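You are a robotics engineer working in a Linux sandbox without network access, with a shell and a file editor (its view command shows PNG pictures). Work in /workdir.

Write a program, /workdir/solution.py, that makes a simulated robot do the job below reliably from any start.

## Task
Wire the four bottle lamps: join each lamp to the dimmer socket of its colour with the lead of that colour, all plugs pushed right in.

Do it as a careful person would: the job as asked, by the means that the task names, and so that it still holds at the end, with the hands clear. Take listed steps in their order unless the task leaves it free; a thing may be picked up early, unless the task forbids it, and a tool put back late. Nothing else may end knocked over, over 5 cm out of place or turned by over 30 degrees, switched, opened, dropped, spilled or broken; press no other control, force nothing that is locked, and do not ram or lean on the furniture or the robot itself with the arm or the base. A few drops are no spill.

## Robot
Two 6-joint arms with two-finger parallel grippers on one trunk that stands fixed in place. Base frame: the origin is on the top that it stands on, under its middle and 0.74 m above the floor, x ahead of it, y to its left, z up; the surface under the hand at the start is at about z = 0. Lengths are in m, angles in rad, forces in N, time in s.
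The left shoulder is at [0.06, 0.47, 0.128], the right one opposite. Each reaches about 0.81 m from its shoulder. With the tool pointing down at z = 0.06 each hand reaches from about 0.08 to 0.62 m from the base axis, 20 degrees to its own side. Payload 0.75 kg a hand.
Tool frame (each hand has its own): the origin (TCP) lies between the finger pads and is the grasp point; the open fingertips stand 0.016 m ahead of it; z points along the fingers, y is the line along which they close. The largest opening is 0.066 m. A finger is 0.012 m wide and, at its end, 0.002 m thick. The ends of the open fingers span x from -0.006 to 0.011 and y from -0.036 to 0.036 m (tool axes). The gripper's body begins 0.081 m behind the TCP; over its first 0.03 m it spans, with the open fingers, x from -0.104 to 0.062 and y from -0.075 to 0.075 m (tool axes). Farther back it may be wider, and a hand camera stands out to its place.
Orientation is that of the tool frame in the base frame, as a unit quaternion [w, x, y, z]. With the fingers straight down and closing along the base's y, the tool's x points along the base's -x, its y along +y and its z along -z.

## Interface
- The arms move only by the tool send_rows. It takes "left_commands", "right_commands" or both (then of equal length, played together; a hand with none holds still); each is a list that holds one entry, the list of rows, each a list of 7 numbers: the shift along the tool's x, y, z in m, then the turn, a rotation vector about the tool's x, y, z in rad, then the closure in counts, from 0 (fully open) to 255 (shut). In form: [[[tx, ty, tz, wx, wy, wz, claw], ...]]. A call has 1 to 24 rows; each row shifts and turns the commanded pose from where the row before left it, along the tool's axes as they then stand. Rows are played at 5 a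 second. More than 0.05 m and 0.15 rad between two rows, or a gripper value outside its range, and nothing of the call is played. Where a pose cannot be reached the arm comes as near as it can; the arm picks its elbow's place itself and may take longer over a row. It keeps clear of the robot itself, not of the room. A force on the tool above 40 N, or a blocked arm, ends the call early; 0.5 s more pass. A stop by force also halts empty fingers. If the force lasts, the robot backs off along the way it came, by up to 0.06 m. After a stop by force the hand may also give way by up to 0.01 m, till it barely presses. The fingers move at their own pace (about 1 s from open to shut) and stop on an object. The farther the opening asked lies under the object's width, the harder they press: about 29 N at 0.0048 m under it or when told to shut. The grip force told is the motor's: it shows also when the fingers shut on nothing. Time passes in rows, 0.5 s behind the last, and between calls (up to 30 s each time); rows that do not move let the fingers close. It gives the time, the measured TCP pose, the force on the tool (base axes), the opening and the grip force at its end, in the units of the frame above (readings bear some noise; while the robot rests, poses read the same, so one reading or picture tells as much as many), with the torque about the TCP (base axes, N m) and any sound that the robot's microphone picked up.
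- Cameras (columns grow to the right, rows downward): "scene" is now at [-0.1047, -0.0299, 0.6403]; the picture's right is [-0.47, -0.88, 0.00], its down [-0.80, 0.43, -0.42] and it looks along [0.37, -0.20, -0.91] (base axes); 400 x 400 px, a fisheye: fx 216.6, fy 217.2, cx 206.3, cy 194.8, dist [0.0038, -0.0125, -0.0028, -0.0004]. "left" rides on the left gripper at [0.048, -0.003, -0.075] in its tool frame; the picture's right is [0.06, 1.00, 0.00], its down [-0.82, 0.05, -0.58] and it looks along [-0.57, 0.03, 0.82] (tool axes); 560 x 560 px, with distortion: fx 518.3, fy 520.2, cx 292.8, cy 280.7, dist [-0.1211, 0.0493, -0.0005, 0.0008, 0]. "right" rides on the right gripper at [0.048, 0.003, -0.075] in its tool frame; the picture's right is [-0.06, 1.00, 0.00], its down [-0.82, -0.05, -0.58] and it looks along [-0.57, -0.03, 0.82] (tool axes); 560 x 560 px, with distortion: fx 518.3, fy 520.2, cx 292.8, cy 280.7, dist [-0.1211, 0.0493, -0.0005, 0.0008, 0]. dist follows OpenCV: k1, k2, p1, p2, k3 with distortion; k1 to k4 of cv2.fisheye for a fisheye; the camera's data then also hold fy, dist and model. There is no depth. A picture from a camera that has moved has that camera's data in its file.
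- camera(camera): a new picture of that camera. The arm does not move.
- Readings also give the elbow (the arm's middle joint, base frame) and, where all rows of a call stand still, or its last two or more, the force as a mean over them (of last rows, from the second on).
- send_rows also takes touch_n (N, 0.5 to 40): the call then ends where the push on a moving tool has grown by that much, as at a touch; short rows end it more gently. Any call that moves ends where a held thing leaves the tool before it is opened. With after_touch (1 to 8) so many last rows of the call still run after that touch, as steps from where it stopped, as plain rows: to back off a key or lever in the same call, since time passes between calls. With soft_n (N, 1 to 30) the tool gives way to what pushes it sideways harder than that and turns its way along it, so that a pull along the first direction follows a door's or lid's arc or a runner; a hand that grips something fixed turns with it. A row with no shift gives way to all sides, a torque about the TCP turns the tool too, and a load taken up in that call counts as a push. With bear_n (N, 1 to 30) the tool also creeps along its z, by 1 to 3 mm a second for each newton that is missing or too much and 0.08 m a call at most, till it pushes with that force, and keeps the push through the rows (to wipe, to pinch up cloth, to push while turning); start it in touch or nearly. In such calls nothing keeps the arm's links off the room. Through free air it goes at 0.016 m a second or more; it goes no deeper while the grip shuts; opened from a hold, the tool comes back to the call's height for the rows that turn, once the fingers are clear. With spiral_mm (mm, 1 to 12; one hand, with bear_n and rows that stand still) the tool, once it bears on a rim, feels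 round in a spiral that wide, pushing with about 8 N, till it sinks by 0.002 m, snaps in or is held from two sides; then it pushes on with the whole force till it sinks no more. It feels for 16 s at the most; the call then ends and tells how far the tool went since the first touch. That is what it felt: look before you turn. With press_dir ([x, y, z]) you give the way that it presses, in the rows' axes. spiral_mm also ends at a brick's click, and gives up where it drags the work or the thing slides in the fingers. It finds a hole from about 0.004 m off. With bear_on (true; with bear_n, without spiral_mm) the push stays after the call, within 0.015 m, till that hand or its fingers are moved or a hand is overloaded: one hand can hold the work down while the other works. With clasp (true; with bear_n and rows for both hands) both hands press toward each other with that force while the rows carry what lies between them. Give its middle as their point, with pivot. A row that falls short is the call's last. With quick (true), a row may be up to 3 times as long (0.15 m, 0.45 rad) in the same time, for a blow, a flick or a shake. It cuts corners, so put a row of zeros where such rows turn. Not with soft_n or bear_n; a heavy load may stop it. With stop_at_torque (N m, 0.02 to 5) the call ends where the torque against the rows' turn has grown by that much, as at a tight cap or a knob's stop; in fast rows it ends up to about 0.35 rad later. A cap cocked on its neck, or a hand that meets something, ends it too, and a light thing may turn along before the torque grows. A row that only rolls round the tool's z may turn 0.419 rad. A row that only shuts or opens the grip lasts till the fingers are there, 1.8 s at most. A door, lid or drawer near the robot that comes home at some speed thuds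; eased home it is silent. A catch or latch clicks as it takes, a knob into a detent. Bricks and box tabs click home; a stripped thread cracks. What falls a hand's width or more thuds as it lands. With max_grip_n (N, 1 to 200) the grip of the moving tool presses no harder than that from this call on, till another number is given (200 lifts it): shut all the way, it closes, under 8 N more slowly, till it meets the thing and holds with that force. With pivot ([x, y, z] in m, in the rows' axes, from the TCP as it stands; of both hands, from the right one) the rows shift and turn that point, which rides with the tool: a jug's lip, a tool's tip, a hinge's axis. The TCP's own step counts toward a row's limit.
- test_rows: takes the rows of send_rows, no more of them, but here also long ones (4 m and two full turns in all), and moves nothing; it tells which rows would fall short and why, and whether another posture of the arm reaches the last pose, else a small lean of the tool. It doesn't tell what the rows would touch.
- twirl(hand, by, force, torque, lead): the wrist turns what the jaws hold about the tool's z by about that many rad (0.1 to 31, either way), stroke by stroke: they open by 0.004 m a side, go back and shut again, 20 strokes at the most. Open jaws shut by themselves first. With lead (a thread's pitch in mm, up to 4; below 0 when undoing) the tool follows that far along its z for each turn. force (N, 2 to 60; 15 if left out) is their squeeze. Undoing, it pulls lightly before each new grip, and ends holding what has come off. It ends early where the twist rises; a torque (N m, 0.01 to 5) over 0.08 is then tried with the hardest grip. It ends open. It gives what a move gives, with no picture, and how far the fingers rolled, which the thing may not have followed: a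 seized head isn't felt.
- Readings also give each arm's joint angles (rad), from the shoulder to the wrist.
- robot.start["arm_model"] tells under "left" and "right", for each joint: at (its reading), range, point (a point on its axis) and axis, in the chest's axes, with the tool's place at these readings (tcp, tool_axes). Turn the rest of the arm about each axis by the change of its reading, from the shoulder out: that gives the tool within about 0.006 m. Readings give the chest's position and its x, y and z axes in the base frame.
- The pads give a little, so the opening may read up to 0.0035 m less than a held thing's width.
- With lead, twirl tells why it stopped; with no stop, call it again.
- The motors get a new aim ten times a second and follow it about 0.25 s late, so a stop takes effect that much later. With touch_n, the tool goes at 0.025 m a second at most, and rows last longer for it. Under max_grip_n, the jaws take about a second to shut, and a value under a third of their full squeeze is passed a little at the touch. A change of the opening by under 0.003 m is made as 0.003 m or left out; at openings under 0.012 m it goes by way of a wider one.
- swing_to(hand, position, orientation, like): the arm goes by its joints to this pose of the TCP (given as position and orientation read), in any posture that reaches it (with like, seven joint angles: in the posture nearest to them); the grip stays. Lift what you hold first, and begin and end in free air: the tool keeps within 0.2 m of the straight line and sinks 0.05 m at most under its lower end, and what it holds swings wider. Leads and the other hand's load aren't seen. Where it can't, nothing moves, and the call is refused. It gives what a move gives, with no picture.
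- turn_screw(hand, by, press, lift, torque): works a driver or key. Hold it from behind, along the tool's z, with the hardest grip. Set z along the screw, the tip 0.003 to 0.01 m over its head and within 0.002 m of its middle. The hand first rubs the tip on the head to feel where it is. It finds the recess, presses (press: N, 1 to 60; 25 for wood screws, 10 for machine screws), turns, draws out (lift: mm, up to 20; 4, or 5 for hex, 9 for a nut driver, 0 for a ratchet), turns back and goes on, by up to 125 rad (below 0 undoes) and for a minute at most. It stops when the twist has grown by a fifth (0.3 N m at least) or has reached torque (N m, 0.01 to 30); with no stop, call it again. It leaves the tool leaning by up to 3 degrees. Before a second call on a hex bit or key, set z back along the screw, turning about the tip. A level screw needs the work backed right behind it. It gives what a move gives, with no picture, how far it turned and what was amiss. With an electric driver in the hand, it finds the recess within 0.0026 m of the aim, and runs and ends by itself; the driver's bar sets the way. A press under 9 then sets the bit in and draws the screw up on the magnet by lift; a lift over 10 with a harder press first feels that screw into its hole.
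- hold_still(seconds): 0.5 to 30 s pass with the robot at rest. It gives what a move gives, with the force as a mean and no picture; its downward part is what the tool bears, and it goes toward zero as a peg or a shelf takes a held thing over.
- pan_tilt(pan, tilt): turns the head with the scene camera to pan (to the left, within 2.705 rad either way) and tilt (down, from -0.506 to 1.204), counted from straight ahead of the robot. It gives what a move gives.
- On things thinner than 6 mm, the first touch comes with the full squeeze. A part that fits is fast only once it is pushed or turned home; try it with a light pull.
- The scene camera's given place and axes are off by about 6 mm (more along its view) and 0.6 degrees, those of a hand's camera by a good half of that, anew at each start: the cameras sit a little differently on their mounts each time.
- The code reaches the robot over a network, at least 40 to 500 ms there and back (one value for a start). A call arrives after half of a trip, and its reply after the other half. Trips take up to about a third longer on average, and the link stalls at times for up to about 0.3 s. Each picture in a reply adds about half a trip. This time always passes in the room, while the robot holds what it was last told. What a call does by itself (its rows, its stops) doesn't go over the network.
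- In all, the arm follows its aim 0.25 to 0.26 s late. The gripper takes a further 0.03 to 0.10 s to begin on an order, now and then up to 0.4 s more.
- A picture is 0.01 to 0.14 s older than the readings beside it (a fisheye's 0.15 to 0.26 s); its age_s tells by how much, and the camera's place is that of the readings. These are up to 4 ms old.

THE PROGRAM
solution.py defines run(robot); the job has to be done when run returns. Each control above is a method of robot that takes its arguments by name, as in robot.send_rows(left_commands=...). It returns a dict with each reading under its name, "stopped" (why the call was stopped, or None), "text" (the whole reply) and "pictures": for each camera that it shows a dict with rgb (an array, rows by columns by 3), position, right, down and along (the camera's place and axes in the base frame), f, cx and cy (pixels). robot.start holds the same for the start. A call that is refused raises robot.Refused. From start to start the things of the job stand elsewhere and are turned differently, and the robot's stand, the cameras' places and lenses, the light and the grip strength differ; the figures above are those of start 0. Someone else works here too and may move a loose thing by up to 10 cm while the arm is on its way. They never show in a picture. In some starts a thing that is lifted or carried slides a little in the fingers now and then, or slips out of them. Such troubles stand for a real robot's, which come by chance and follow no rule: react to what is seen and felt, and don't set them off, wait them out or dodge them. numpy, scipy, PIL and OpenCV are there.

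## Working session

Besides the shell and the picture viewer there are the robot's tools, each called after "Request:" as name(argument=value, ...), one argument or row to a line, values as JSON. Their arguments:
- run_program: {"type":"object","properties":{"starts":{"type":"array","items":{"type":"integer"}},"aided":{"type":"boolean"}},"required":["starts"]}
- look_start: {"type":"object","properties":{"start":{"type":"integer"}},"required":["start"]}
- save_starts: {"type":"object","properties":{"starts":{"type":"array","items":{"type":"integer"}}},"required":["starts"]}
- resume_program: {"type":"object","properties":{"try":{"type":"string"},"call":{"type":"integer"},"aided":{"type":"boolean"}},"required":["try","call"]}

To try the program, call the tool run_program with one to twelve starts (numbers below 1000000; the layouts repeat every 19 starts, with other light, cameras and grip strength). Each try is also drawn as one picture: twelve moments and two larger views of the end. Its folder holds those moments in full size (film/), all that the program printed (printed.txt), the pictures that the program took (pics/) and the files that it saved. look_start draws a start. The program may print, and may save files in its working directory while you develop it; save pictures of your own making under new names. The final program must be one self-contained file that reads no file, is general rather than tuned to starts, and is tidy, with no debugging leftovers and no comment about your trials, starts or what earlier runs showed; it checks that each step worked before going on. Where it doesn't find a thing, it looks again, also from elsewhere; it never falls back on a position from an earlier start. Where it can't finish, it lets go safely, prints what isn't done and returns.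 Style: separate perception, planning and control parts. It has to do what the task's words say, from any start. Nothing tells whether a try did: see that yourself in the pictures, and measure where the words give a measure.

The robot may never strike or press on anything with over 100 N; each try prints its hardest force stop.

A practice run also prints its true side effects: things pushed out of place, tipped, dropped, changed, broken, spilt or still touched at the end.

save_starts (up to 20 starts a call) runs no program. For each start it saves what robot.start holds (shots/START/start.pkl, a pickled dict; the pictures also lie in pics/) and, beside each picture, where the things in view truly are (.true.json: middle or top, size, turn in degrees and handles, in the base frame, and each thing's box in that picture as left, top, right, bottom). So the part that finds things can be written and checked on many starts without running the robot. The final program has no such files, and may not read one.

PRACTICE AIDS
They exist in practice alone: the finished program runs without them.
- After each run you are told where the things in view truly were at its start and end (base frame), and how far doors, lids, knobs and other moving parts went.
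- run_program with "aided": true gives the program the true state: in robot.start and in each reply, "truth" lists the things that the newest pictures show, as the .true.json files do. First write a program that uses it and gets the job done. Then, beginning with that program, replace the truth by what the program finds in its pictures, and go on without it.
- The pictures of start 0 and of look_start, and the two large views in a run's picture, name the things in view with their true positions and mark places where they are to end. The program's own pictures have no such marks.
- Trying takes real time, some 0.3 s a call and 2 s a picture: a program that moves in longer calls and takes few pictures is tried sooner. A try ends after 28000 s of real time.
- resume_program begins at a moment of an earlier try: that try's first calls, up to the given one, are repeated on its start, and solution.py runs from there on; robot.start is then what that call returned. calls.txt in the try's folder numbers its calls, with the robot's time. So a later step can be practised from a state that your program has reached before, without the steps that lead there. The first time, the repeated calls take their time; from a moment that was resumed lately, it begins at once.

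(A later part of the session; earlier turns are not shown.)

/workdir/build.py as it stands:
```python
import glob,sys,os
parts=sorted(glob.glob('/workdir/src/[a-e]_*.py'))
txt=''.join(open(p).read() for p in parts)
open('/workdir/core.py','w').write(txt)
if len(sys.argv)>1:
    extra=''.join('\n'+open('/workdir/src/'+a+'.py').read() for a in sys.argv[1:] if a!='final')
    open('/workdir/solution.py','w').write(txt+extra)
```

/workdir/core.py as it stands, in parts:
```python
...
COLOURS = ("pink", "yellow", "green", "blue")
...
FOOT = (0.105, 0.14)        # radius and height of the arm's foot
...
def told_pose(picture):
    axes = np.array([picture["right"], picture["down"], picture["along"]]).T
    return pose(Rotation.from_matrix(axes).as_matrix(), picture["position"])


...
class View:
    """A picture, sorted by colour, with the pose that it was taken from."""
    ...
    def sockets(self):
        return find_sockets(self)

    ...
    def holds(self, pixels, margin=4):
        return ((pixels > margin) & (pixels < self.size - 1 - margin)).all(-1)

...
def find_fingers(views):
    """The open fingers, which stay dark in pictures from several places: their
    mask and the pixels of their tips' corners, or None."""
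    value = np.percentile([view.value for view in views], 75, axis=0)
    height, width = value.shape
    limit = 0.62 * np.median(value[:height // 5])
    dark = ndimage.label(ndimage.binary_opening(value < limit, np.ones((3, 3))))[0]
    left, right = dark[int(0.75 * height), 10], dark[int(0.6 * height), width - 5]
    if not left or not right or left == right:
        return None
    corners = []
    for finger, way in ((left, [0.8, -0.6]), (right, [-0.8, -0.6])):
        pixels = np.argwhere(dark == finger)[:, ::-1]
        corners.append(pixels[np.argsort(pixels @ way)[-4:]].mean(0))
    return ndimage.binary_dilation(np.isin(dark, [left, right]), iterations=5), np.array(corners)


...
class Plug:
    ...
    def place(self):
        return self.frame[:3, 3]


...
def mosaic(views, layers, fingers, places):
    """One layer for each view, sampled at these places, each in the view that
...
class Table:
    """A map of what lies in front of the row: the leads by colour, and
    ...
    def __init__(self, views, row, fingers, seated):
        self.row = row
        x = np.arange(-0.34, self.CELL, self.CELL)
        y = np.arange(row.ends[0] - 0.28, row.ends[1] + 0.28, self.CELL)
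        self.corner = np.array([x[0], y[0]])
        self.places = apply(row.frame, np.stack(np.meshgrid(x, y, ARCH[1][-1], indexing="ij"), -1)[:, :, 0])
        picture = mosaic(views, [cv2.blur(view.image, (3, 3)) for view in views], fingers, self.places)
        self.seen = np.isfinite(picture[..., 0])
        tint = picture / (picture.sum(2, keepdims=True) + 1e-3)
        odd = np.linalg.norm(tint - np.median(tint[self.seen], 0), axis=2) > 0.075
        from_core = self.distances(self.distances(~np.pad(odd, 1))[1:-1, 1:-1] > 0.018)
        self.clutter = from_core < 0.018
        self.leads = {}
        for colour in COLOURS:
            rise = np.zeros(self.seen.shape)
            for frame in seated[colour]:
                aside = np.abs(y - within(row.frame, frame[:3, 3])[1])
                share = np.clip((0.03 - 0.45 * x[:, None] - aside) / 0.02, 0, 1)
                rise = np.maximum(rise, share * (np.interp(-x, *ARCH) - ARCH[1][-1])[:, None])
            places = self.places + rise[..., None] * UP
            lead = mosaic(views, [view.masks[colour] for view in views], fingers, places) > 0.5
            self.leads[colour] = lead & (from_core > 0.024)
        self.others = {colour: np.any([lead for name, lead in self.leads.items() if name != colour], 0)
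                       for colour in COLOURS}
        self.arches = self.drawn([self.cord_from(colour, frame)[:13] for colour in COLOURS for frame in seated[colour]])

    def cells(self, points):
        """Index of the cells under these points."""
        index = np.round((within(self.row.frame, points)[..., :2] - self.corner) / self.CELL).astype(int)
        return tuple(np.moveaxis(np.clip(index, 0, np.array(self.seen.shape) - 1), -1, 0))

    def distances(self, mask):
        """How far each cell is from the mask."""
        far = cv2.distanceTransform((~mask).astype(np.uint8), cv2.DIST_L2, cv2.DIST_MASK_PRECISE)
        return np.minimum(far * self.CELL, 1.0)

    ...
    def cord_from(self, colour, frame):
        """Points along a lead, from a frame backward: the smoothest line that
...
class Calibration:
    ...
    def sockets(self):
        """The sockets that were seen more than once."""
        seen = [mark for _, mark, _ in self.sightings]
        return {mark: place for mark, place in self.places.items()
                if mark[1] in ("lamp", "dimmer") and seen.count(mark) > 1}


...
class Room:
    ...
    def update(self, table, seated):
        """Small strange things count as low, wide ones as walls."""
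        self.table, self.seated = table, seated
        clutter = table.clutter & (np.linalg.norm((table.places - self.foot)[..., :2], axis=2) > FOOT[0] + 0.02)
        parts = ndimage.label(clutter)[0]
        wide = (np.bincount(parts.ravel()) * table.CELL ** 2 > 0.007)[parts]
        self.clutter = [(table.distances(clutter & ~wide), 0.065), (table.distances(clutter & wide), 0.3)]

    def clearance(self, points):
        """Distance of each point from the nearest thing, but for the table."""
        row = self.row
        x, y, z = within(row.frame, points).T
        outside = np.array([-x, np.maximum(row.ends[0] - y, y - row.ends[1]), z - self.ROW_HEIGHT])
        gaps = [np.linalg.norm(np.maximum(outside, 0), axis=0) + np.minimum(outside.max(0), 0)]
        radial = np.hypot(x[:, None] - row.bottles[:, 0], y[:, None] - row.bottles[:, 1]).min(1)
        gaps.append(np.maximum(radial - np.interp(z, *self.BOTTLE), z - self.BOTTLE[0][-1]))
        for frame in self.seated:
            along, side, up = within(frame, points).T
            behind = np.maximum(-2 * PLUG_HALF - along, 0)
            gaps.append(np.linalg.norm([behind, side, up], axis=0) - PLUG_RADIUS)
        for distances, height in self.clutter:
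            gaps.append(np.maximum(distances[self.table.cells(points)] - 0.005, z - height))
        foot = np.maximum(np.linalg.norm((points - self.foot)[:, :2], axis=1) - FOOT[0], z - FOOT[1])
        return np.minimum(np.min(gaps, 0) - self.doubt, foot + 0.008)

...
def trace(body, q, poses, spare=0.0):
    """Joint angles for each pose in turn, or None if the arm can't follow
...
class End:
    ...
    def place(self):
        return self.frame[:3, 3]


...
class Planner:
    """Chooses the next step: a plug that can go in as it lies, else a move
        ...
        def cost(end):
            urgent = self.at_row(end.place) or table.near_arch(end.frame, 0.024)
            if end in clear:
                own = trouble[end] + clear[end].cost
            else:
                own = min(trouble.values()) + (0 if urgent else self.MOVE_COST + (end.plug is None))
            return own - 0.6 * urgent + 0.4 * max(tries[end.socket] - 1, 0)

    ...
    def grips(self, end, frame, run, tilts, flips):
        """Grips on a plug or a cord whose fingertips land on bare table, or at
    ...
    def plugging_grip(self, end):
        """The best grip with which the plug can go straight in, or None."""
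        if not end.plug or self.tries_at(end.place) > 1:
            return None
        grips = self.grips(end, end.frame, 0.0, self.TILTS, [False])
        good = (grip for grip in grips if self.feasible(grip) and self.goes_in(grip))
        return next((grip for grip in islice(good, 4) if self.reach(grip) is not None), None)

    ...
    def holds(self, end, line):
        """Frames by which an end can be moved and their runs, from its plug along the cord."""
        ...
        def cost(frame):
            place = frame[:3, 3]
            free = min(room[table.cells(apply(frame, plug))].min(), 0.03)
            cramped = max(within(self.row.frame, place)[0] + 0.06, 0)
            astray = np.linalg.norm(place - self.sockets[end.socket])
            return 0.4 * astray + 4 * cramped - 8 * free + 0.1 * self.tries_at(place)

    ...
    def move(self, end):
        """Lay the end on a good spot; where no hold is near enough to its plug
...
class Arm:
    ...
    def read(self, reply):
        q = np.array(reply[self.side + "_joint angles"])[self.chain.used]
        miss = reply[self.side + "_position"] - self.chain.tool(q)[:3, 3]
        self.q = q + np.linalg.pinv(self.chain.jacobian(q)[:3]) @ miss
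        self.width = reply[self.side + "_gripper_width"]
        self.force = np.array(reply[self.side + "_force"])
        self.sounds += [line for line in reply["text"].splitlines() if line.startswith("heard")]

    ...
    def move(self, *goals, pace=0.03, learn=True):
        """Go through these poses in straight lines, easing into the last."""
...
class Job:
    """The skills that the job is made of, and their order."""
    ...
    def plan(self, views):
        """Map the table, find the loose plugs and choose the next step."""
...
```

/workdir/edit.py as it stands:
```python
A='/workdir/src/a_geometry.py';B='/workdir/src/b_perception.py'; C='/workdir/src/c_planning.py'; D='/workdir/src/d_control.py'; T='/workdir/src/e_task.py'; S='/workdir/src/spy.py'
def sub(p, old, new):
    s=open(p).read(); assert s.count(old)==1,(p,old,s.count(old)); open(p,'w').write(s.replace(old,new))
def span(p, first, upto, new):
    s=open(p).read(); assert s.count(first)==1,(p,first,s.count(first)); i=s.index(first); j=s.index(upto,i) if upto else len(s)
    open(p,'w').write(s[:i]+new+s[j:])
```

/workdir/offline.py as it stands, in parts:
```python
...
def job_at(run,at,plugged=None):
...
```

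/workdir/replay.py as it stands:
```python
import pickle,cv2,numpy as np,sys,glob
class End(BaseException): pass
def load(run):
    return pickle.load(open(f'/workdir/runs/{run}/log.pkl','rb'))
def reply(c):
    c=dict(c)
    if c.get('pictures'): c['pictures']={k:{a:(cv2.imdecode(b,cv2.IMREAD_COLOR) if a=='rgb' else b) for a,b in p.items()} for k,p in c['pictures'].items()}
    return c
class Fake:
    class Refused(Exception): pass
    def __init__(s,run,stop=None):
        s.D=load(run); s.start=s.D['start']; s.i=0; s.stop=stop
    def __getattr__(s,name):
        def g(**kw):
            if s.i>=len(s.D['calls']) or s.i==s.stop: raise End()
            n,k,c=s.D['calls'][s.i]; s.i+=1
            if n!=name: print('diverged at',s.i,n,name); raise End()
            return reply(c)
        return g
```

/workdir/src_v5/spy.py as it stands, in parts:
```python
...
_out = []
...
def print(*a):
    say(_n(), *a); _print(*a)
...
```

View /workdir/view/a.png

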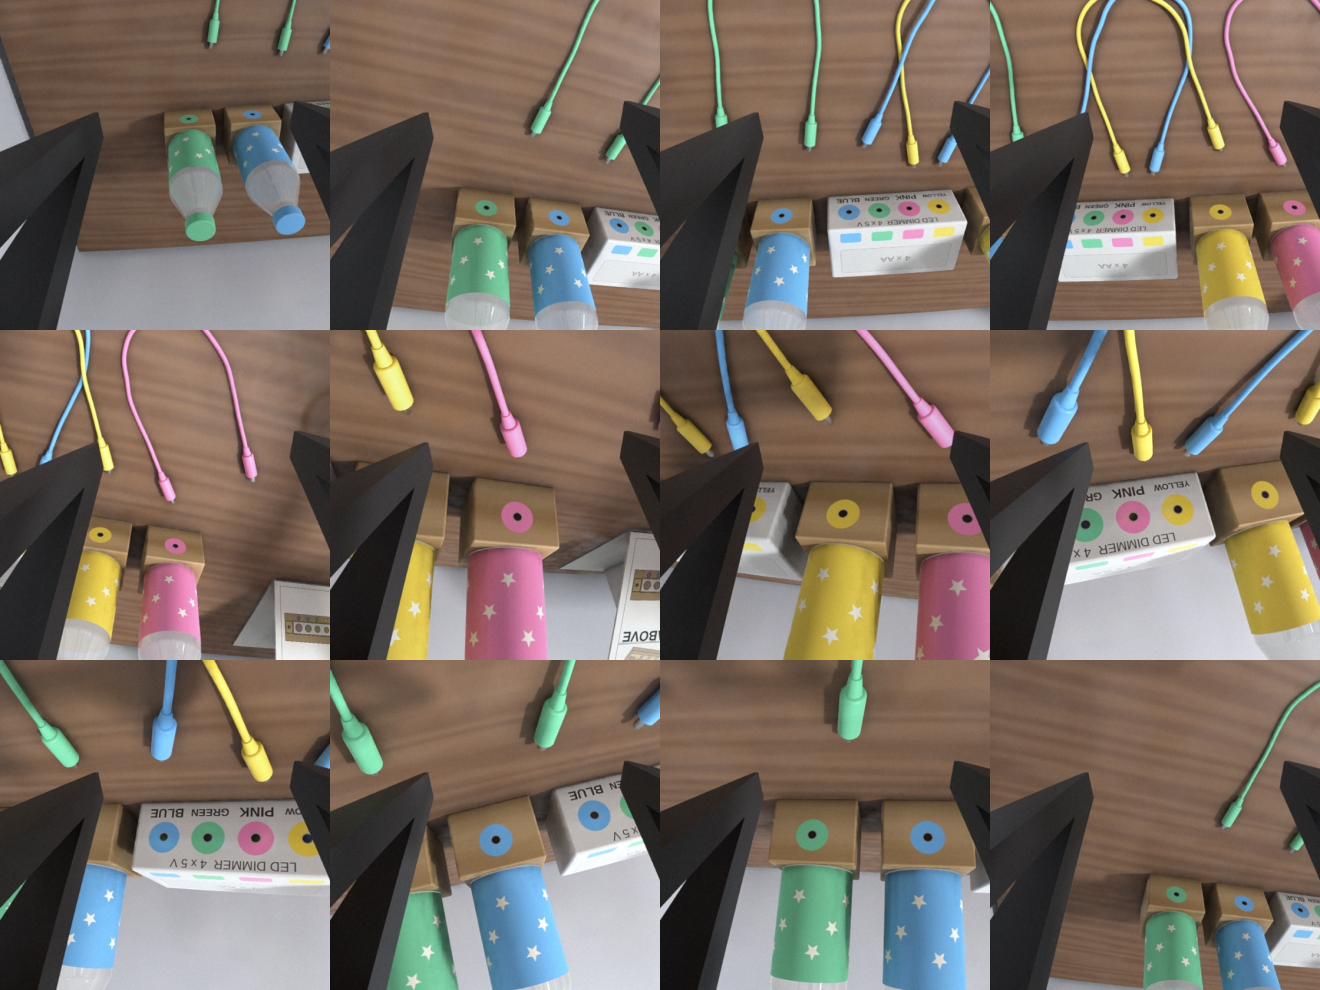

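```bash
cd /workdir && cat > t_cal.py <<'E'
import sys,glob,json,cv2,numpy as np
from core import *
def load(p):
    d=json.load(open(p[:-4]+'.json')); d['rgb']=cv2.imread(p)[...,::-1]; return d
if __name__=='__main__':
    f=sorted(glob.glob('/workdir/runs/%s/pics/*right.png'%sys.argv[1]))[1:]
    views=[View(load(p),told_pose(load(p))) for p in f[:int(sys.argv[2])]]
    for p,v in zip(f,views[:12]): print(p[-13:],{k[0][0]+k[1][0]:np.round(x).astype(int).tolist() for k,x in v.sockets.items()})
    for n in (4,10,21,33):
        r=find_fingers(views[:n]); print(n, r and r[1])
    value = np.percentile([view.value for view in views[:10]], 75, axis=0)
    lim=0.62*np.median(value[:112]); print(lim)
    cv2.imwrite('view/a.png',np.hstack([value*400,(value<lim)*255]))
E
python3 t_cal.py 020_start20001 40
```

```text
003_right.png {'gl': [265, 352], 'gd': [533, 387], 'bl': [389, 369], 'bd': [491, 382]}
007_right.png {'pd': [422, 353], 'yd': [473, 350], 'gd': [372, 356], 'bd': [320, 359], 'bl': [206, 365]}
010_right.png {'pl': [516, 352], 'pd': [226, 367], 'yl': [391, 359], 'yd': [276, 365], 'gd': [176, 369]}
012_right.png {'pl': [297, 366], 'yl': [170, 347]}
016_right.png {'pl': [318, 317]}
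019_right.png {'yl': [310, 311]}
022_right.png {'pd': [243, 317], 'yl': [467, 279], 'yd': [318, 304]}
026_right.png {'pd': [433, 302], 'gd': [352, 301], 'bd': [277, 300]}
029_right.png {'bd': [448, 263], 'bl': [281, 305]}
031_right.png {'gl': [258, 296], 'bl': [454, 300]}
035_right.png {'gl': [316, 397], 'bl': [431, 412], 'bd': [526, 424]}
038_right.png {'pd': [528, 333], 'gd': [476, 345], 'gl': [200, 408], 'bd': [425, 358], 'bl': [314, 383]}
4 None
10 None
21 None
33 None
0.35592118[ WARN:0@2.897] global loadsave.cpp:1063 imwrite_ Unsupported depth image for selected encoder is fallbacked to CV_8U.
```

View /workdir/view/a.png

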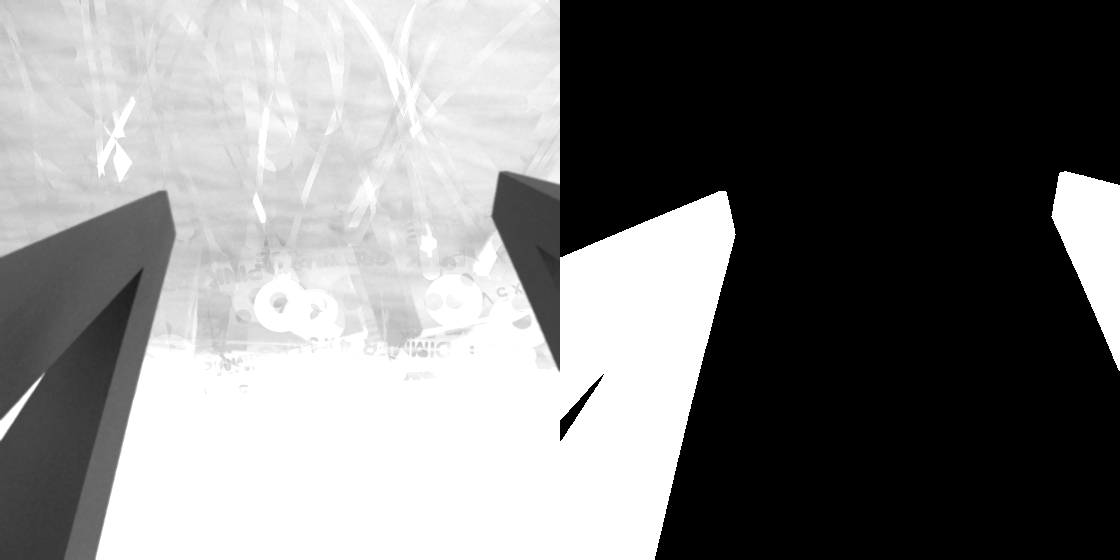

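View /workdir/runs/020_start20006/film.png

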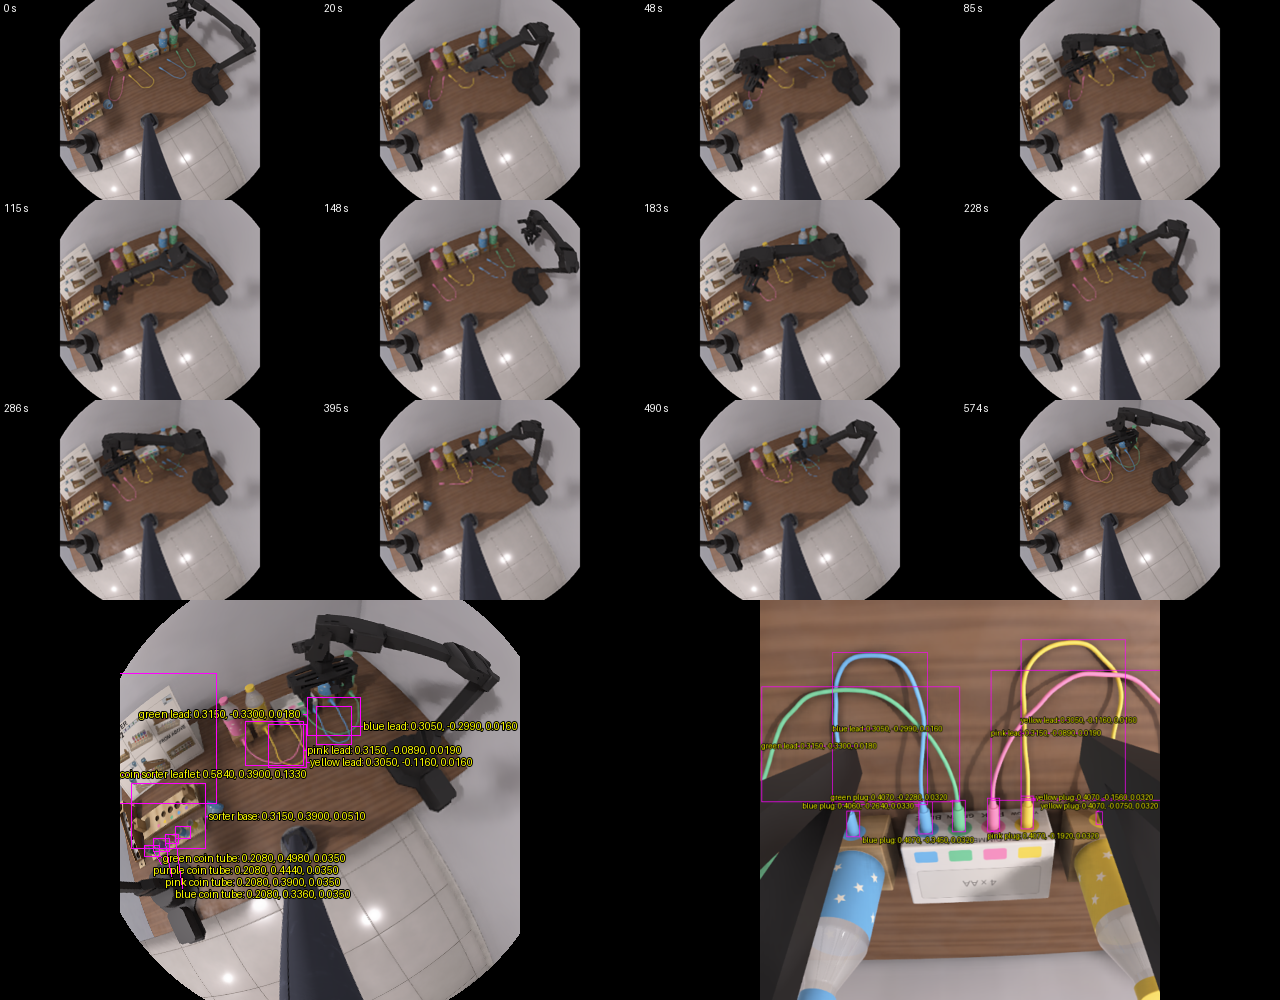

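```bash
cd /workdir && awk '$2>80 && $2<140' runs/020_start20006/calls.txt | grep -n camera | tr '\n' ';'; ls runs/020_start20006/film; python3 - <<'E'
import glob,cv2,numpy as np,re
calls={int(l.split()[0]):float(l.split()[1]) for l in open('/workdir/runs/020_start20006/calls.txt')}
f=[p for p in sorted(glob.glob('/workdir/runs/020_start20006/pics/*right.png')) if 80<calls.get(int(p.split('/')[-1][:3]),0)<150]
print([p[-13:-10] for p in f])
film=sorted(glob.glob('/workdir/runs/020_start20006/film/*.png'))
def crop(p):
    im=cv2.imread(p); s=im.shape[0]/400
    return cv2.resize(im[int(120*s):int(280*s),int(30*s):int(190*s)],(400,400),interpolation=cv2.INTER_CUBIC)
cv2.imwrite('/workdir/view/a.png',np.hstack([crop(film[i]) for i in (3,4,5)]))
E
```

```text
2:81 82.3 s camera;5:84 85.3 s camera;8:87 87.6 s camera;11:90 89.9 s camera;14:93 92.3 s camera;17:96 94.6 s camera;24:103 111.6 s camera;39:118 129.9 s camera;42:121 132.8 s camera;45:124 135.1 s camera;48:127 137.4 s camera;51:130 139.7 s camera;00_0s.png
01_20s.png
02_48s.png
03_85s.png
04_115s.png
05_148s.png
06_183s.png
07_228s.png
08_286s.png
09_395s.png
10_490s.png
11_574s.png
['094', '098', '101', '104', '108', '111', '120']
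```

View /workdir/view/a.png

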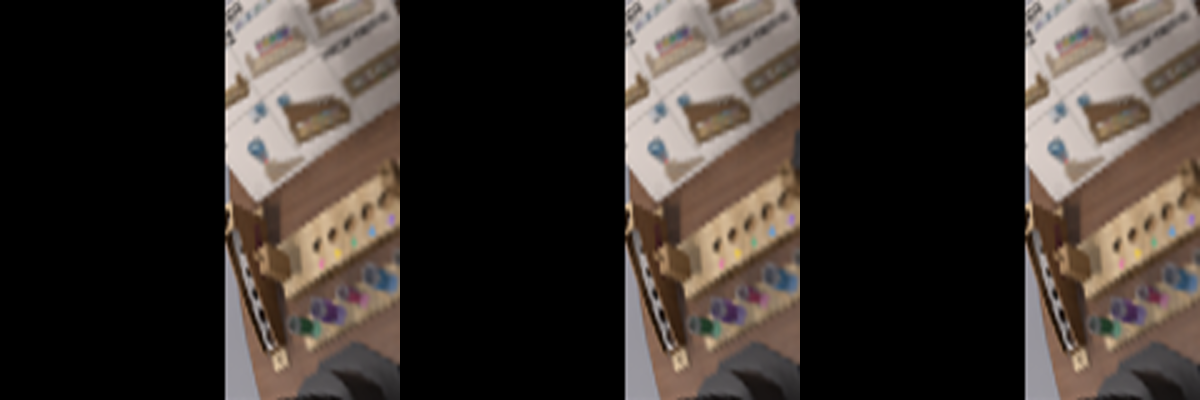

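```bash
cd /workdir && python3 - <<'E'
import glob,cv2,numpy as np,re
calls=[l.split() for l in open('/workdir/runs/020_start20006/calls.txt')]
cams=[c for c in calls if c[3]=='camera']
f=sorted(glob.glob('/workdir/runs/020_start20006/pics/*right.png'))[1:]
print(len(cams),len(f))
by={int(c[0]):p for c,p in zip(cams,f)}
film=sorted(glob.glob('/workdir/runs/020_start20006/film/*.png'))
def crop(p):
    im=cv2.imread(p); s=im.shape[0]/400
    return cv2.resize(im[int(120*s):int(260*s),int(160*s):int(300*s)],(400,400),interpolation=cv2.INTER_CUBIC)
r=lambda n: cv2.resize(cv2.imread(by[n]),(400,400),interpolation=cv2.INTER_AREA)
cv2.imwrite('/workdir/view/a.png',np.vstack([np.hstack([crop(film[i]) for i in (3,4,5)]),np.hstack([r(81),r(103),r(118)])]))
E
```

```text
97 97
```

View /workdir/view/a.png

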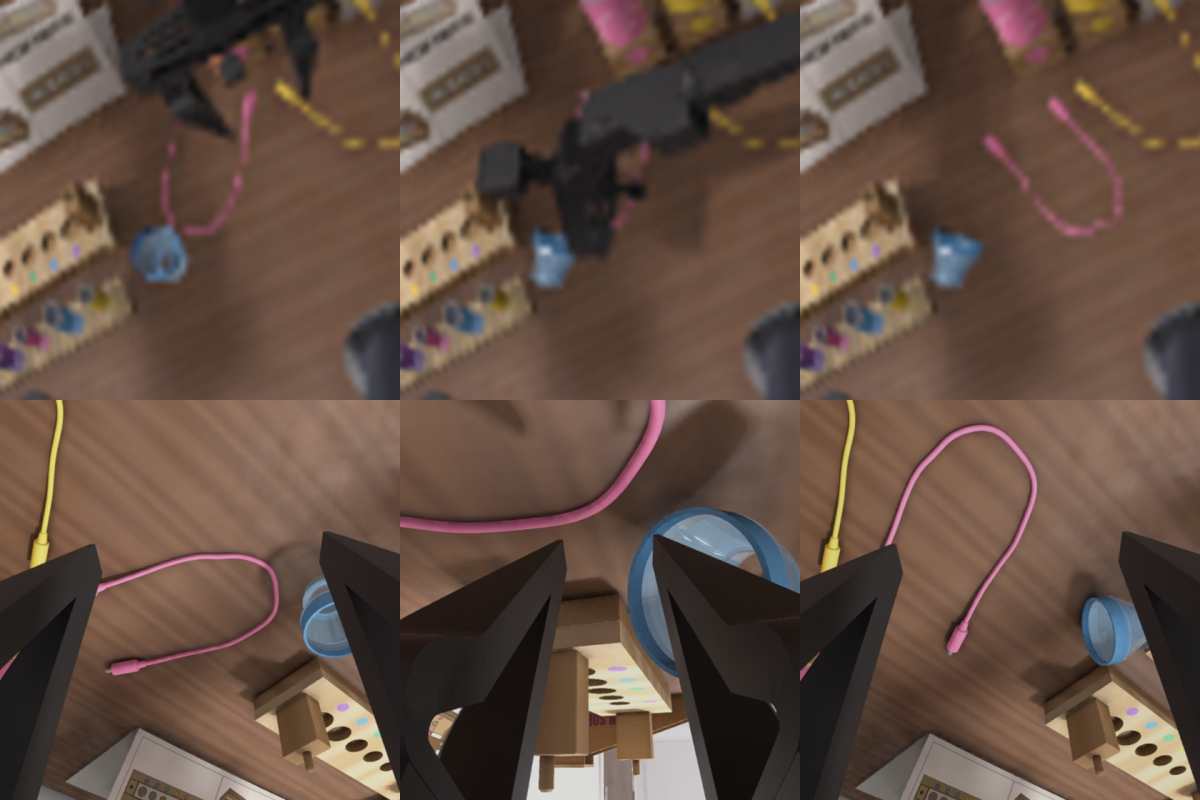

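```bash
cd /workdir && cat offline.py && cat > src/short.py <<'E'
Job.MOST_STEPS = 3
E
python3 build.py dev spy short
```

```text
"""offline planning on recorded surveys"""
import replay,sys,cv2,numpy as np,pickle,time
import solution as S
from solution import *
def job_at(run,at,plugged=None):
    D=replay.load(run); fake=replay.Fake(run); job=Job(fake); job.find_row()
    cal=[l for l in D['log'] if l['tag']=='cal'][-1]
    job.arm.body=body=job.arm.body.with_errors(cal['errors'])
    job.sockets={k:v for k,v in cal['places'].items() if k[1] in('lamp','dimmer')}
    job.set_row(np.array([v for k,v in job.sockets.items() if k[1]=='lamp']),0.0)
    V=[]; snaps=0
    cams=[i for i,(n,k,c) in enumerate(D['calls'][:at],1) if n=='camera']
    for i,(n,k,c) in enumerate(D['calls'][:at],1):
        if 'right_joint angles' in c and 'text' in c and n!='camera': job.arm.read(c)
        if n=='camera' and (i in cams[-6:] or i in cams[:10]):
            p=replay.reply(c)['pictures']['right']; q=body.chain.refined(job.arm.q,told_pose(p)@np.linalg.inv(body.told_mount)); V.append(View(p,body.camera(q),q))
    job.fingers=find_fingers(V[:10])[0]; V=[v for v in V[-6:] if v.camera[2,3]>0.22]
    it=iter(V); job.look_at=lambda *a,**k:[v for v in [next(it,None)] if v]
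    class Sp: calls=D['calls'][:at]
    S._spy[0]=Sp
    if plugged is None:
        S._sock.clear(); plugged=dict.fromkeys(job.check_sockets(V),0); S._out.pop()
    job.plugged=plugged; job.views=V
    return job
if __name__=='__main__':
    ims=[]
    for at in sys.argv[2:]:
        job=job_at(sys.argv[1],int(at)); t=time.time(); job.plan(job.views); t1=time.time()
        sys.stdout.write('\n'.join(S._out)+'\n'); S._out.clear()
        sys.stdout.write('t %.1f\n'%(t1-t))
        ims.append(cv2.resize(cv2.imdecode([l for l in S.LOG if l['tag']=='map'][-1]['im'],1)[:,90:-60],(640,240),interpolation=cv2.INTER_AREA))
    while len(ims)%3: ims.append(ims[0]*0)
    cv2.imwrite('view/m.png',np.vstack([np.hstack(ims[i:i+3]) for i in range(0,len(ims),3)])[...,::-1])
```

Request:
run_program(
  starts=[20006],
)

```text
start 20006: the program ran to its end; ended at 184 s after 164 calls; force stops 0; side effects: none; picture: runs/021_start20006/film.png
truly, at the start (base frame, m): pink lead middle [0.297, 0.12, 0.003]; yellow lead middle [0.269, -0.099, 0.003]; blue lead middle [0.221, -0.325, 0.003]; blue plug middle [0.295, -0.238, 0.006], turned -65.0 degrees; blue plug middle [0.335, -0.326, 0.006], turned -65.0 degrees; green lead middle [0.266, -0.457, 0.003]; green plug middle [0.376, -0.429, 0.006], turned -101.0 degrees; green plug middle [0.358, -0.523, 0.006], turned -101.0 degrees; coin sorter leaflet middle [0.584, 0.39, 0.133], turned -90.0 degrees; sorter base middle [0.315, 0.39, 0.051], turned -90.0 degrees; green coin tube middle [0.208, 0.498, 0.035], turned 90.0 degrees; purple coin tube middle [0.208, 0.444, 0.035], turned 90.0 degrees; pink coin tube middle [0.208, 0.39, 0.035], turned 90.0 degrees; blue coin tube middle [0.208, 0.336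, 0.035], turned 90.0 degrees; tube holder middle [0.208, 0.39, 0.007], turned -90.0 degrees; yellow coin tube middle [0.208, 0.282, 0.035], turned 90.0 degrees
truly, at the end (base frame, m): pink lead middle [0.246, 0.043, 0.003]; yellow lead middle [0.305, -0.116, 0.017]; yellow plug middle [0.407, -0.075, 0.032], turned -91.0 degrees; yellow plug middle [0.407, -0.156, 0.032], turned -90.0 degrees; blue lead middle [0.221, -0.325, 0.003]; blue plug middle [0.295, -0.238, 0.006], turned -65.0 degrees; blue plug middle [0.335, -0.326, 0.006], turned -65.0 degrees; green lead middle [0.266, -0.457, 0.003]; green plug middle [0.376, -0.429, 0.006], turned -101.0 degrees; coin sorter leaflet middle [0.584, 0.39, 0.133], turned -90.0 degrees; sorter base middle [0.315, 0.39, 0.051], turned -90.0 degrees; green coin tube middle [0.208, 0.498, 0.035], turned 90.0 degrees; purple coin tube middle [0.208, 0.444, 0.035], turned 90.0 degrees; pink coin tube middle [0.208, 0.39, 0.035], turned 90.0 degrees; blue coin tube middle [0.208, 0.336, 0.035], turned 90.0 degrees; tube holder middle [0.208, 0.39, 0.007], turned -90.0 degrees
not done: the pink plug is not in its lamp socket
not done: the pink plug is not in its dimmer socket
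not done: the green plug is not in its lamp socket
not done: the green plug is not in its dimmer socket
not done: the blue plug is not in its lamp socket
not done: the blue plug is not in its dimmer socket
```

```bash
cd /workdir && grep -E 'STEP|ends' runs/021_start20006/trace.txt | cut -c1-170; grep -E 'STEP pink lamp MOVE' runs/017_start37/trace.txt runs/019_start113/trace.txt | cut -c1-190; python3 - <<'E'
import replay,cv2,numpy as np
ims=[]
for run,ks in (('021_start20006',(0,1,2)),('017_start37',(0,)),('018_start9047',(0,)),('018_start4042',(0,))):
    D=replay.load(run); M=[l for l in D['log'] if l['tag']=='map']
    for k in ks: ims.append(cv2.resize(cv2.imdecode(M[k]['im'],1),(760,240),interpolation=cv2.INTER_AREA))
cv2.imwrite('view/m.png',np.vstack([np.hstack(ims[i:i+2]) for i in range(0,6,2)])[...,::-1])
E
```

```text
[47] ends pd(380,16,-31) pl(433,97,-34) yd(398,-123,17) yl(371,-31,17) gl(364,-533,-12) gd(384,-439,-12) bl(346,-335,23) bd(308,-246,23) under:
  STEP yellow dimmer plug run 0.00 open 26 tilt 40 flip 0 cost 0.00 turn 0 [-2.  0.] [ 398.2 -122.9]
[96] ends pd(380,16,-31) pl(433,97,-34) yl(370,-30,18) gl(365,-533,-13) gd(385,-439,-12) bl(346,-335,23) bd(308,-247,24) under:
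  STEP pink lamp MOVE run 0.19 open 25 tilt 30 flip 0 cost 0.32 turn 24 [0. 0.] [267.9 147.9] -> [199.4  26.8]
[136] ends pd(368,9,12) pl(368,101,15) yl(370,-31,17) gl(365,-533,-13) gd(384,-439,-13) bl(346,-335,23) bd(308,-247,23) under:
  STEP yellow lamp plug run 0.00 open 26 tilt 40 flip 0 cost 0.00 turn 0 [-2.  0.] [370.5 -30.9]
runs/017_start37/trace.txt:  STEP pink lamp MOVE run 0.22 open 18 tilt 42 flip 0 cost 0.06 turn 0 [0. 0.] [255.8 121. ] -> [164.1  37.3]
runs/019_start113/trace.txt:  STEP pink lamp MOVE run 0.22 open 18 tilt 42 flip 0 cost 0.06 turn 0 [0. 0.] [255.6 121. ] -> [163.8  37.4]
```

View /workdir/view/m.png

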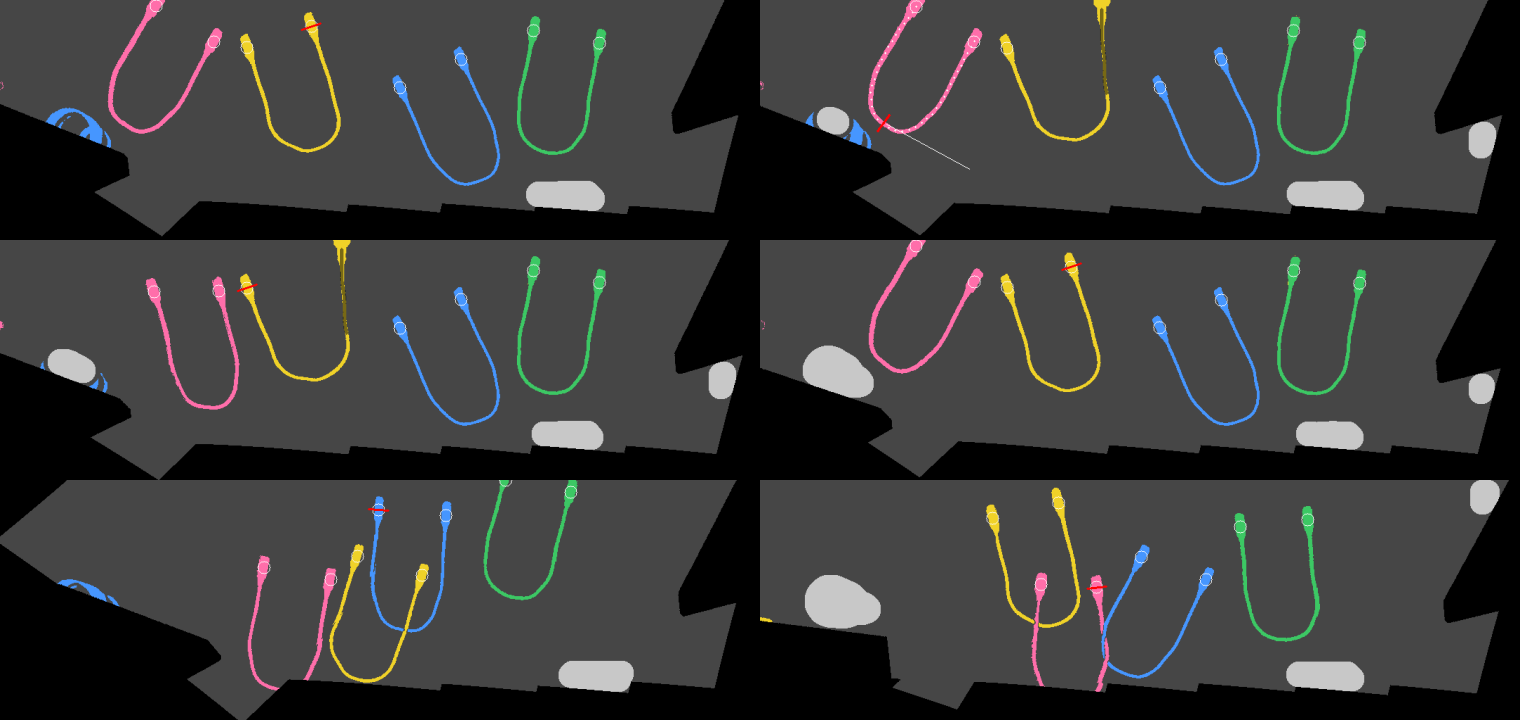

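```bash
cd /workdir && python3 - <<'E'
from edit import *
span(B,"    dark = ndimage.label(ndimage.binary_opening(value < limit","    corners = []","""    dark = ndimage.label(ndimage.binary_opening(value < limit, np.ones((3, 3))))[0]
    left, right = (np.bincount(edge.ravel(), edge.ravel() > 0).argmax() for edge in (dark[:, :20], dark[:, -20:]))
    if not left or not right or left == right:
        return None
""")
sub(B,"""    height, width = value.shape
    limit = 0.62 * np.median(value[:height // 5])
""","""    limit = 0.62 * np.median(value[:len(value) // 5])
""")
E
python3 build.py dev spy && cat > t_fing.py <<'E'
import glob,numpy as np
from t_cal import *
from multiprocessing import Pool
def one(d):
    f=sorted(glob.glob(d+'/pics/*right.png'))[1:11]
    views=[View(load(p),told_pose(load(p))) for p in f]
    out=[]
    for n in (4,10):
        r=find_fingers(views[:n]); out.append(np.r_[r[1].ravel(),r[0].mean()*100] if r else np.full(5,np.nan))
    return out
ds=sorted(glob.glob('runs/01[4-9]_*')+glob.glob('runs/020_*'))
R=np.array(Pool(4).map(one,ds))
np.set_printoptions(precision=1,suppress=True)
print(len(ds),'nan',np.isnan(R).any(2).sum(0)); print(np.nanmin(R,0),np.nanmax(R,0),sep='\n'); print(np.nanmax(np.abs(R[:,0]-R[:,1]),0))
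E
python3 t_fing.py; nproc
cat > t_cache.py <<'E'
"""cache the surveys of recorded runs"""
import glob,re,pickle,os,sys
from multiprocessing import Pool
import offline,replay
from offline import *
def surveys(run):
    return [int(m) for m in re.findall(r'^\[(\d+)\] ends',open('runs/%s/trace.txt'%run).read(),re.M)]
def pic(run):
    at=surveys(run)[0]; job=job_at(run,at,{})
    t=Table(job.views,job.row,job.fingers,{c:[] for c in COLOURS})
    p=mosaic(job.views,[cv2.blur(v.image,(3,3)) for v in job.views],job.fingers,t.places)
    return run,p.astype(np.float16),np.any(list(t.leads.values()),0)
if __name__=='__main__':
    runs=[d[5:] for d in sorted(glob.glob('runs/01[6-9]_*')+glob.glob('runs/021_*'))]
    pickle.dump(Pool(4).map(pic,runs),open('mosaics.pkl','wb'))
E
time python3 t_cache.py 2>&1 | tail -3
```

```text
57 nan [0 0]
[[ 81.  170.8 435.2 147.8  11.8]
 [ 80.5 170.8 435.5 147.   11.8]]
[[165.5 211.  499.5 192.   18.8]
 [165.5 211.  499.5 191.8  18.8]]
[0.8 1.5 0.8 1.2 0.1]
2
real	1m9.813s
user	2m8.484s
sys	0m4.068s
```

```bash
cd /workdir && cat > t_clut.py <<'E'
import pickle,cv2,numpy as np,sys
from core import *
M=pickle.load(open('mosaics.pkl','rb'))
tiles=[]
for run,p,lead in M:
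    p=p.astype(np.float32); seen=np.isfinite(p[...,0])
    tint=p/(p.sum(2,keepdims=True)+1e-3)
    d=np.linalg.norm(tint-np.median(tint[seen],0),axis=2)
    v=p.sum(2)/np.median(p.sum(2)[seen])
    im=np.nan_to_num(p*255).astype(np.uint8)
    m=np.zeros_like(im); m[seen]=60; m[v>1.3]=(255,255,0); m[d>0.075]=255
    tiles.append(np.vstack([im[90:300,-260:][::-1,::-1],m[90:300,-260:][::-1,::-1]]))
sel=[tiles[i] for i in range(0,len(tiles),3)][:12]+[tiles[-1],tiles[-2]]
sel=[cv2.resize(t,(195,315),interpolation=cv2.INTER_AREA) for t in sel]
cv2.imwrite('view/a.png',np.vstack([np.hstack(sel[i:i+7]) for i in (0,7)])[...,::-1])
E
python3 t_clut.py
```

```text
(no output)
```

View /workdir/view/a.png

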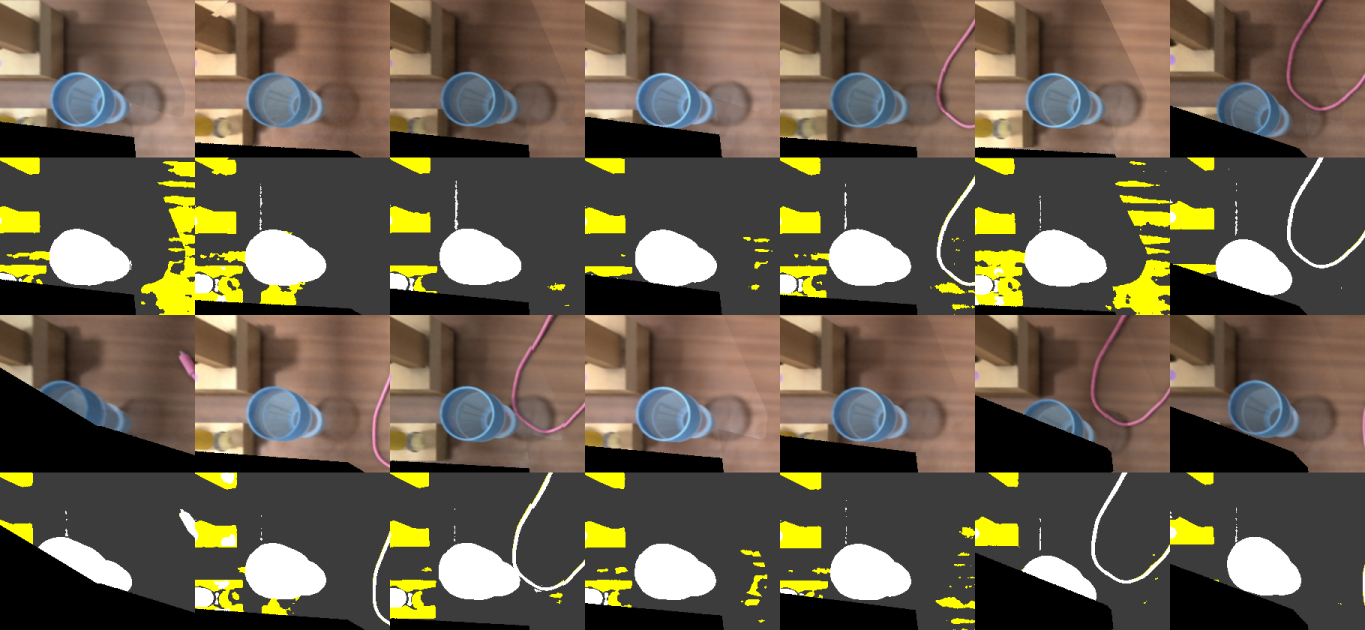

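```bash
cd /workdir && python3 - <<'E'
from edit import *
span(B,"        from_core = self.distances(self.distances(~np.pad(odd, 1))","        self.clutter = from_core","""        core = self.distances(~np.pad(odd | ~self.seen, 1))[1:-1, 1:-1] > 0.018     # a thing may be half hidden
        from_core = self.distances(core & (cv2.blur(odd.astype(np.float32), (33, 33)) > 0.25))
""")
span(C,"""        \"\"\"Small strange things count as low, wide ones as walls.""","    def clearance","""        \"\"\"Small strange things count as low, wide ones as walls, and both may
        overhang.  A low thing may also stand wherever the table was not seen.\"\"\"
        self.table, self.seated = table, seated
        clutter = table.clutter & (np.linalg.norm((table.places - self.foot)[..., :2], axis=2) > FOOT[0] + 0.02)
        parts = ndimage.label(clutter)[0]
        wide = (np.bincount(parts.ravel(), table.seen.ravel()) * table.CELL ** 2 > 0.007)[parts]
        low = np.minimum(table.distances(clutter & ~wide) - 0.02, table.distances(~table.seen) - 0.003)
        self.clutter = [(low, 0.065), (table.distances(clutter & wide) - 0.02, 0.3)]

""")
sub(C,"gaps.append(np.maximum(distances[self.table.cells(points)] - 0.005, z - height))","gaps.append(np.maximum(distances[self.table.cells(points)], z - height))")
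E
python3 build.py dev spy && cat > t_replan.py <<'E'
import glob,re,sys,time
from multiprocessing import Pool
import offline
from offline import *
def one(run):
    L=open('runs/%s/trace.txt'%run).read().splitlines(); out=[]; n=0
    for a,b in zip(L,L[1:]):
        m=re.match(r'\[(\d+)\] ends',a)
        if not m: continue
        n+=1
        try:
            job=job_at(run,int(m.group(1))); S._out.clear(); t=time.process_time(); job.plan(job.views); new=S._out[-1]; t=time.process_time()-t
        except Exception as e: new=repr(e); t=0
        key=lambda s:re.sub(r' open \d+| cost.*','',s)
        if key(new)!=key(b) or t>25: out.append('%s %s t%.0f\n   old%s\n   new%s'%(run,m.group(1),t,re.sub(r' open \d+| cost \S+|\[[^\]]*\] (?=\[)','',b)[6:],re.sub(r' open \d+| cost \S+|\[[^\]]*\] (?=\[)','',new)[4:]))
    return n,out
if __name__=='__main__':
    runs=[d[5:] for g in sys.argv[1:] for d in sorted(glob.glob('runs/%s*'%g))]
    R=Pool(2).map(one,runs,1)
    sys.stdout.write('%d plans\n'%sum(r[0] for r in R)+'\n'.join(l for r in R for l in r[1])+'\n')
E
OMP_NUM_THREADS=1 timeout 3000 python3 t_replan.py 016 017 021 > replan.txt 2>&1; grep -c '^0' replan.txt; head -1 replan.txt
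```

```text
9
207 plans
```

```bash
cd /workdir && cut -c1-150 replan.txt
```

```text
207 plans
016_start22 244 t4
   old pink dimmer MOVE run 0.08 tilt 15 flip 1 turn 0 [215.8 -49.4] -> [ 141.7 -180. ]
   newEP pink dimmer MOVE run 0.08 tilt 30 flip 1 turn 0 [215.8 -49.4] -> [ 144.2 -181.9]
016_start22 455 t3
   old pink dimmer plug run 0.00 tilt 30 flip 0 turn 0 [ 223.3 -201.2]
   newEP pink lamp plug run 0.00 tilt 40 flip 0 turn 0 [311.6  35.4]
016_start23 92 t5
   old pink dimmer MOVE run 0.14 tilt 15 flip 0 turn 0 [ 210.2 -123.2] -> [ 235.2 -271.3]
   newEP pink dimmer MOVE run 0.14 tilt 0 flip 0 turn 0 [ 210.2 -123.2] -> [ 238.2 -270.3]
016_start23 265 t5
   old blue lamp MOVE run 0.24 tilt -15 flip 1 turn 0 [ 210.7 -390.2] -> [ 133.5 -318.8]
   newEP blue lamp MOVE run 0.18 tilt 42 flip 1 turn 0 [ 214.  -444.8] -> [ 181.3 -480.5]
017_start27 47 t5
   old pink lamp MOVE run 0.21 tilt 30 flip 0 turn 12 [234.6 120.5] -> [167.   -0.7]
   newEP yellow lamp plug run 0.00 tilt 40 flip 0 turn 0 [ 365.6 -177.5]
017_start32 123 t4
   old green dimmer MOVE run 0.12 tilt 30 flip 1 turn 0 [ 209.7 -237.3] -> [ 154.  -341.5]
   newEP green dimmer MOVE run 0.12 tilt 42 flip 1 turn 0 [ 209.7 -237.3] -> [ 148.8 -354.6]
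017_start36 329 t3
   old yellow dimmer plug run 0.00 tilt 30 flip 0 turn 0 [ 220.1 -284. ]
   newEP yellow dimmer plug run 0.00 tilt 20 flip 0 turn 0 [ 220.1 -284. ]
017_start37 171 t5
   old pink lamp MOVE run 0.22 tilt 42 flip 0 turn 0 [255.8 121. ] -> [164.1  37.3]
   newEP yellow lamp plug run 0.00 tilt 40 flip 0 turn 0 [369.7 -30.1]
021_start20006 96 t5
   old pink lamp MOVE run 0.19 tilt 30 flip 0 turn 24 [267.9 147.9] -> [199.4  26.8]
   newEP yellow lamp plug run 0.00 tilt 40 flip 0 turn 0 [370.4 -30.4]
```

```bash
cd /workdir && cat > t_pink.py <<'E'
import sys
from offline import *
for run,at in (('017_start27',47),('017_start37',171),('021_start20006',96),('018_start5043',None),('019_start113',None),('016_start22',455)):
    import re
    if at is None:
        L=open('runs/%s/trace.txt'%run).read().splitlines()
        at=[int(re.match(r'\[(\d+)',a).group(1)) for a,b in zip(L,L[1:]) if 'pink lamp MOVE' in b][0]
    job=job_at(run,at); P=[]
    old=Planner.next_step; Planner.next_step=lambda p:P.append(p); job.plan(job.views); Planner.next_step=old
    pl=P[0]
    for e in pl.ends:
        if e.colour!='pink': continue
        g=pl.plugging_grip(e); m=pl.move(e) if g is None else None
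        line=pl.table.cord_from(e.colour,e.frame); hs=pl.holds(e,line)
        ok=[round(r,2) for f,r in hs if any(map(pl.feasible,pl.grips(e,f,r,pl.MOVE_TILTS,[False,True])))]
        sys.stdout.write('%s %d %s %s plug:%s move:%s feasible %s\n'%(run,at,e.socket,(e.place[:2]*1000).round(),g is not None,m and (round(m.grip.run,2),(m.grip.frame[:2,3]*1000).round(),(m.way[-1][:2,3]*1000).round()),ok))
E
python3 t_pink.py
```

```text
017_start27 47 ('pink', 'dimmer') [361.  11.] plug:True move:None feasible [0.0, 0.04, 0.05, 0.06, 0.07, 0.08, 0.09, 0.1, 0.11, 0.12, 0.13, 0.14, 0.15, 0.16, 0.17, 0.18]
017_start27 47 ('pink', 'lamp') [411.  95.] plug:False move:None feasible [0.21, 0.22, 0.23, 0.24]
017_start37 171 ('pink', 'dimmer') [379.  17.] plug:True move:None feasible [0.0, 0.04, 0.05, 0.06, 0.07, 0.08, 0.09, 0.1, 0.11, 0.12, 0.13, 0.14, 0.15, 0.16, 0.17, 0.18]
017_start37 171 ('pink', 'lamp') [432.  97.] plug:False move:None feasible [0.21, 0.22, 0.23, 0.24]
021_start20006 96 ('pink', 'dimmer') [380.  16.] plug:True move:None feasible [0.0, 0.04, 0.05, 0.06, 0.07, 0.08, 0.09, 0.1, 0.11, 0.12, 0.13, 0.14, 0.15, 0.16, 0.17, 0.18]
021_start20006 96 ('pink', 'lamp') [433.  97.] plug:False move:None feasible [0.21, 0.22, 0.23, 0.24]Traceback (most recent call last):
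  File "/workdir/t_pink.py", line 7, in <module>
    at=[int(re.match(r'\[(\d+)',a).group(1)) for a,b in zip(L,L[1:]) if 'pink lamp MOVE' in b][0]
       ~~~~~~~~~~~~~~~~~~~~~~~~~~~~~~~~~~~~~~~~~~~~~~~~~~~~~~~~~~~~~~~~~~~~~~~~~~~~~~~~~~~~~~~^^^
IndexError: list index out of range
```

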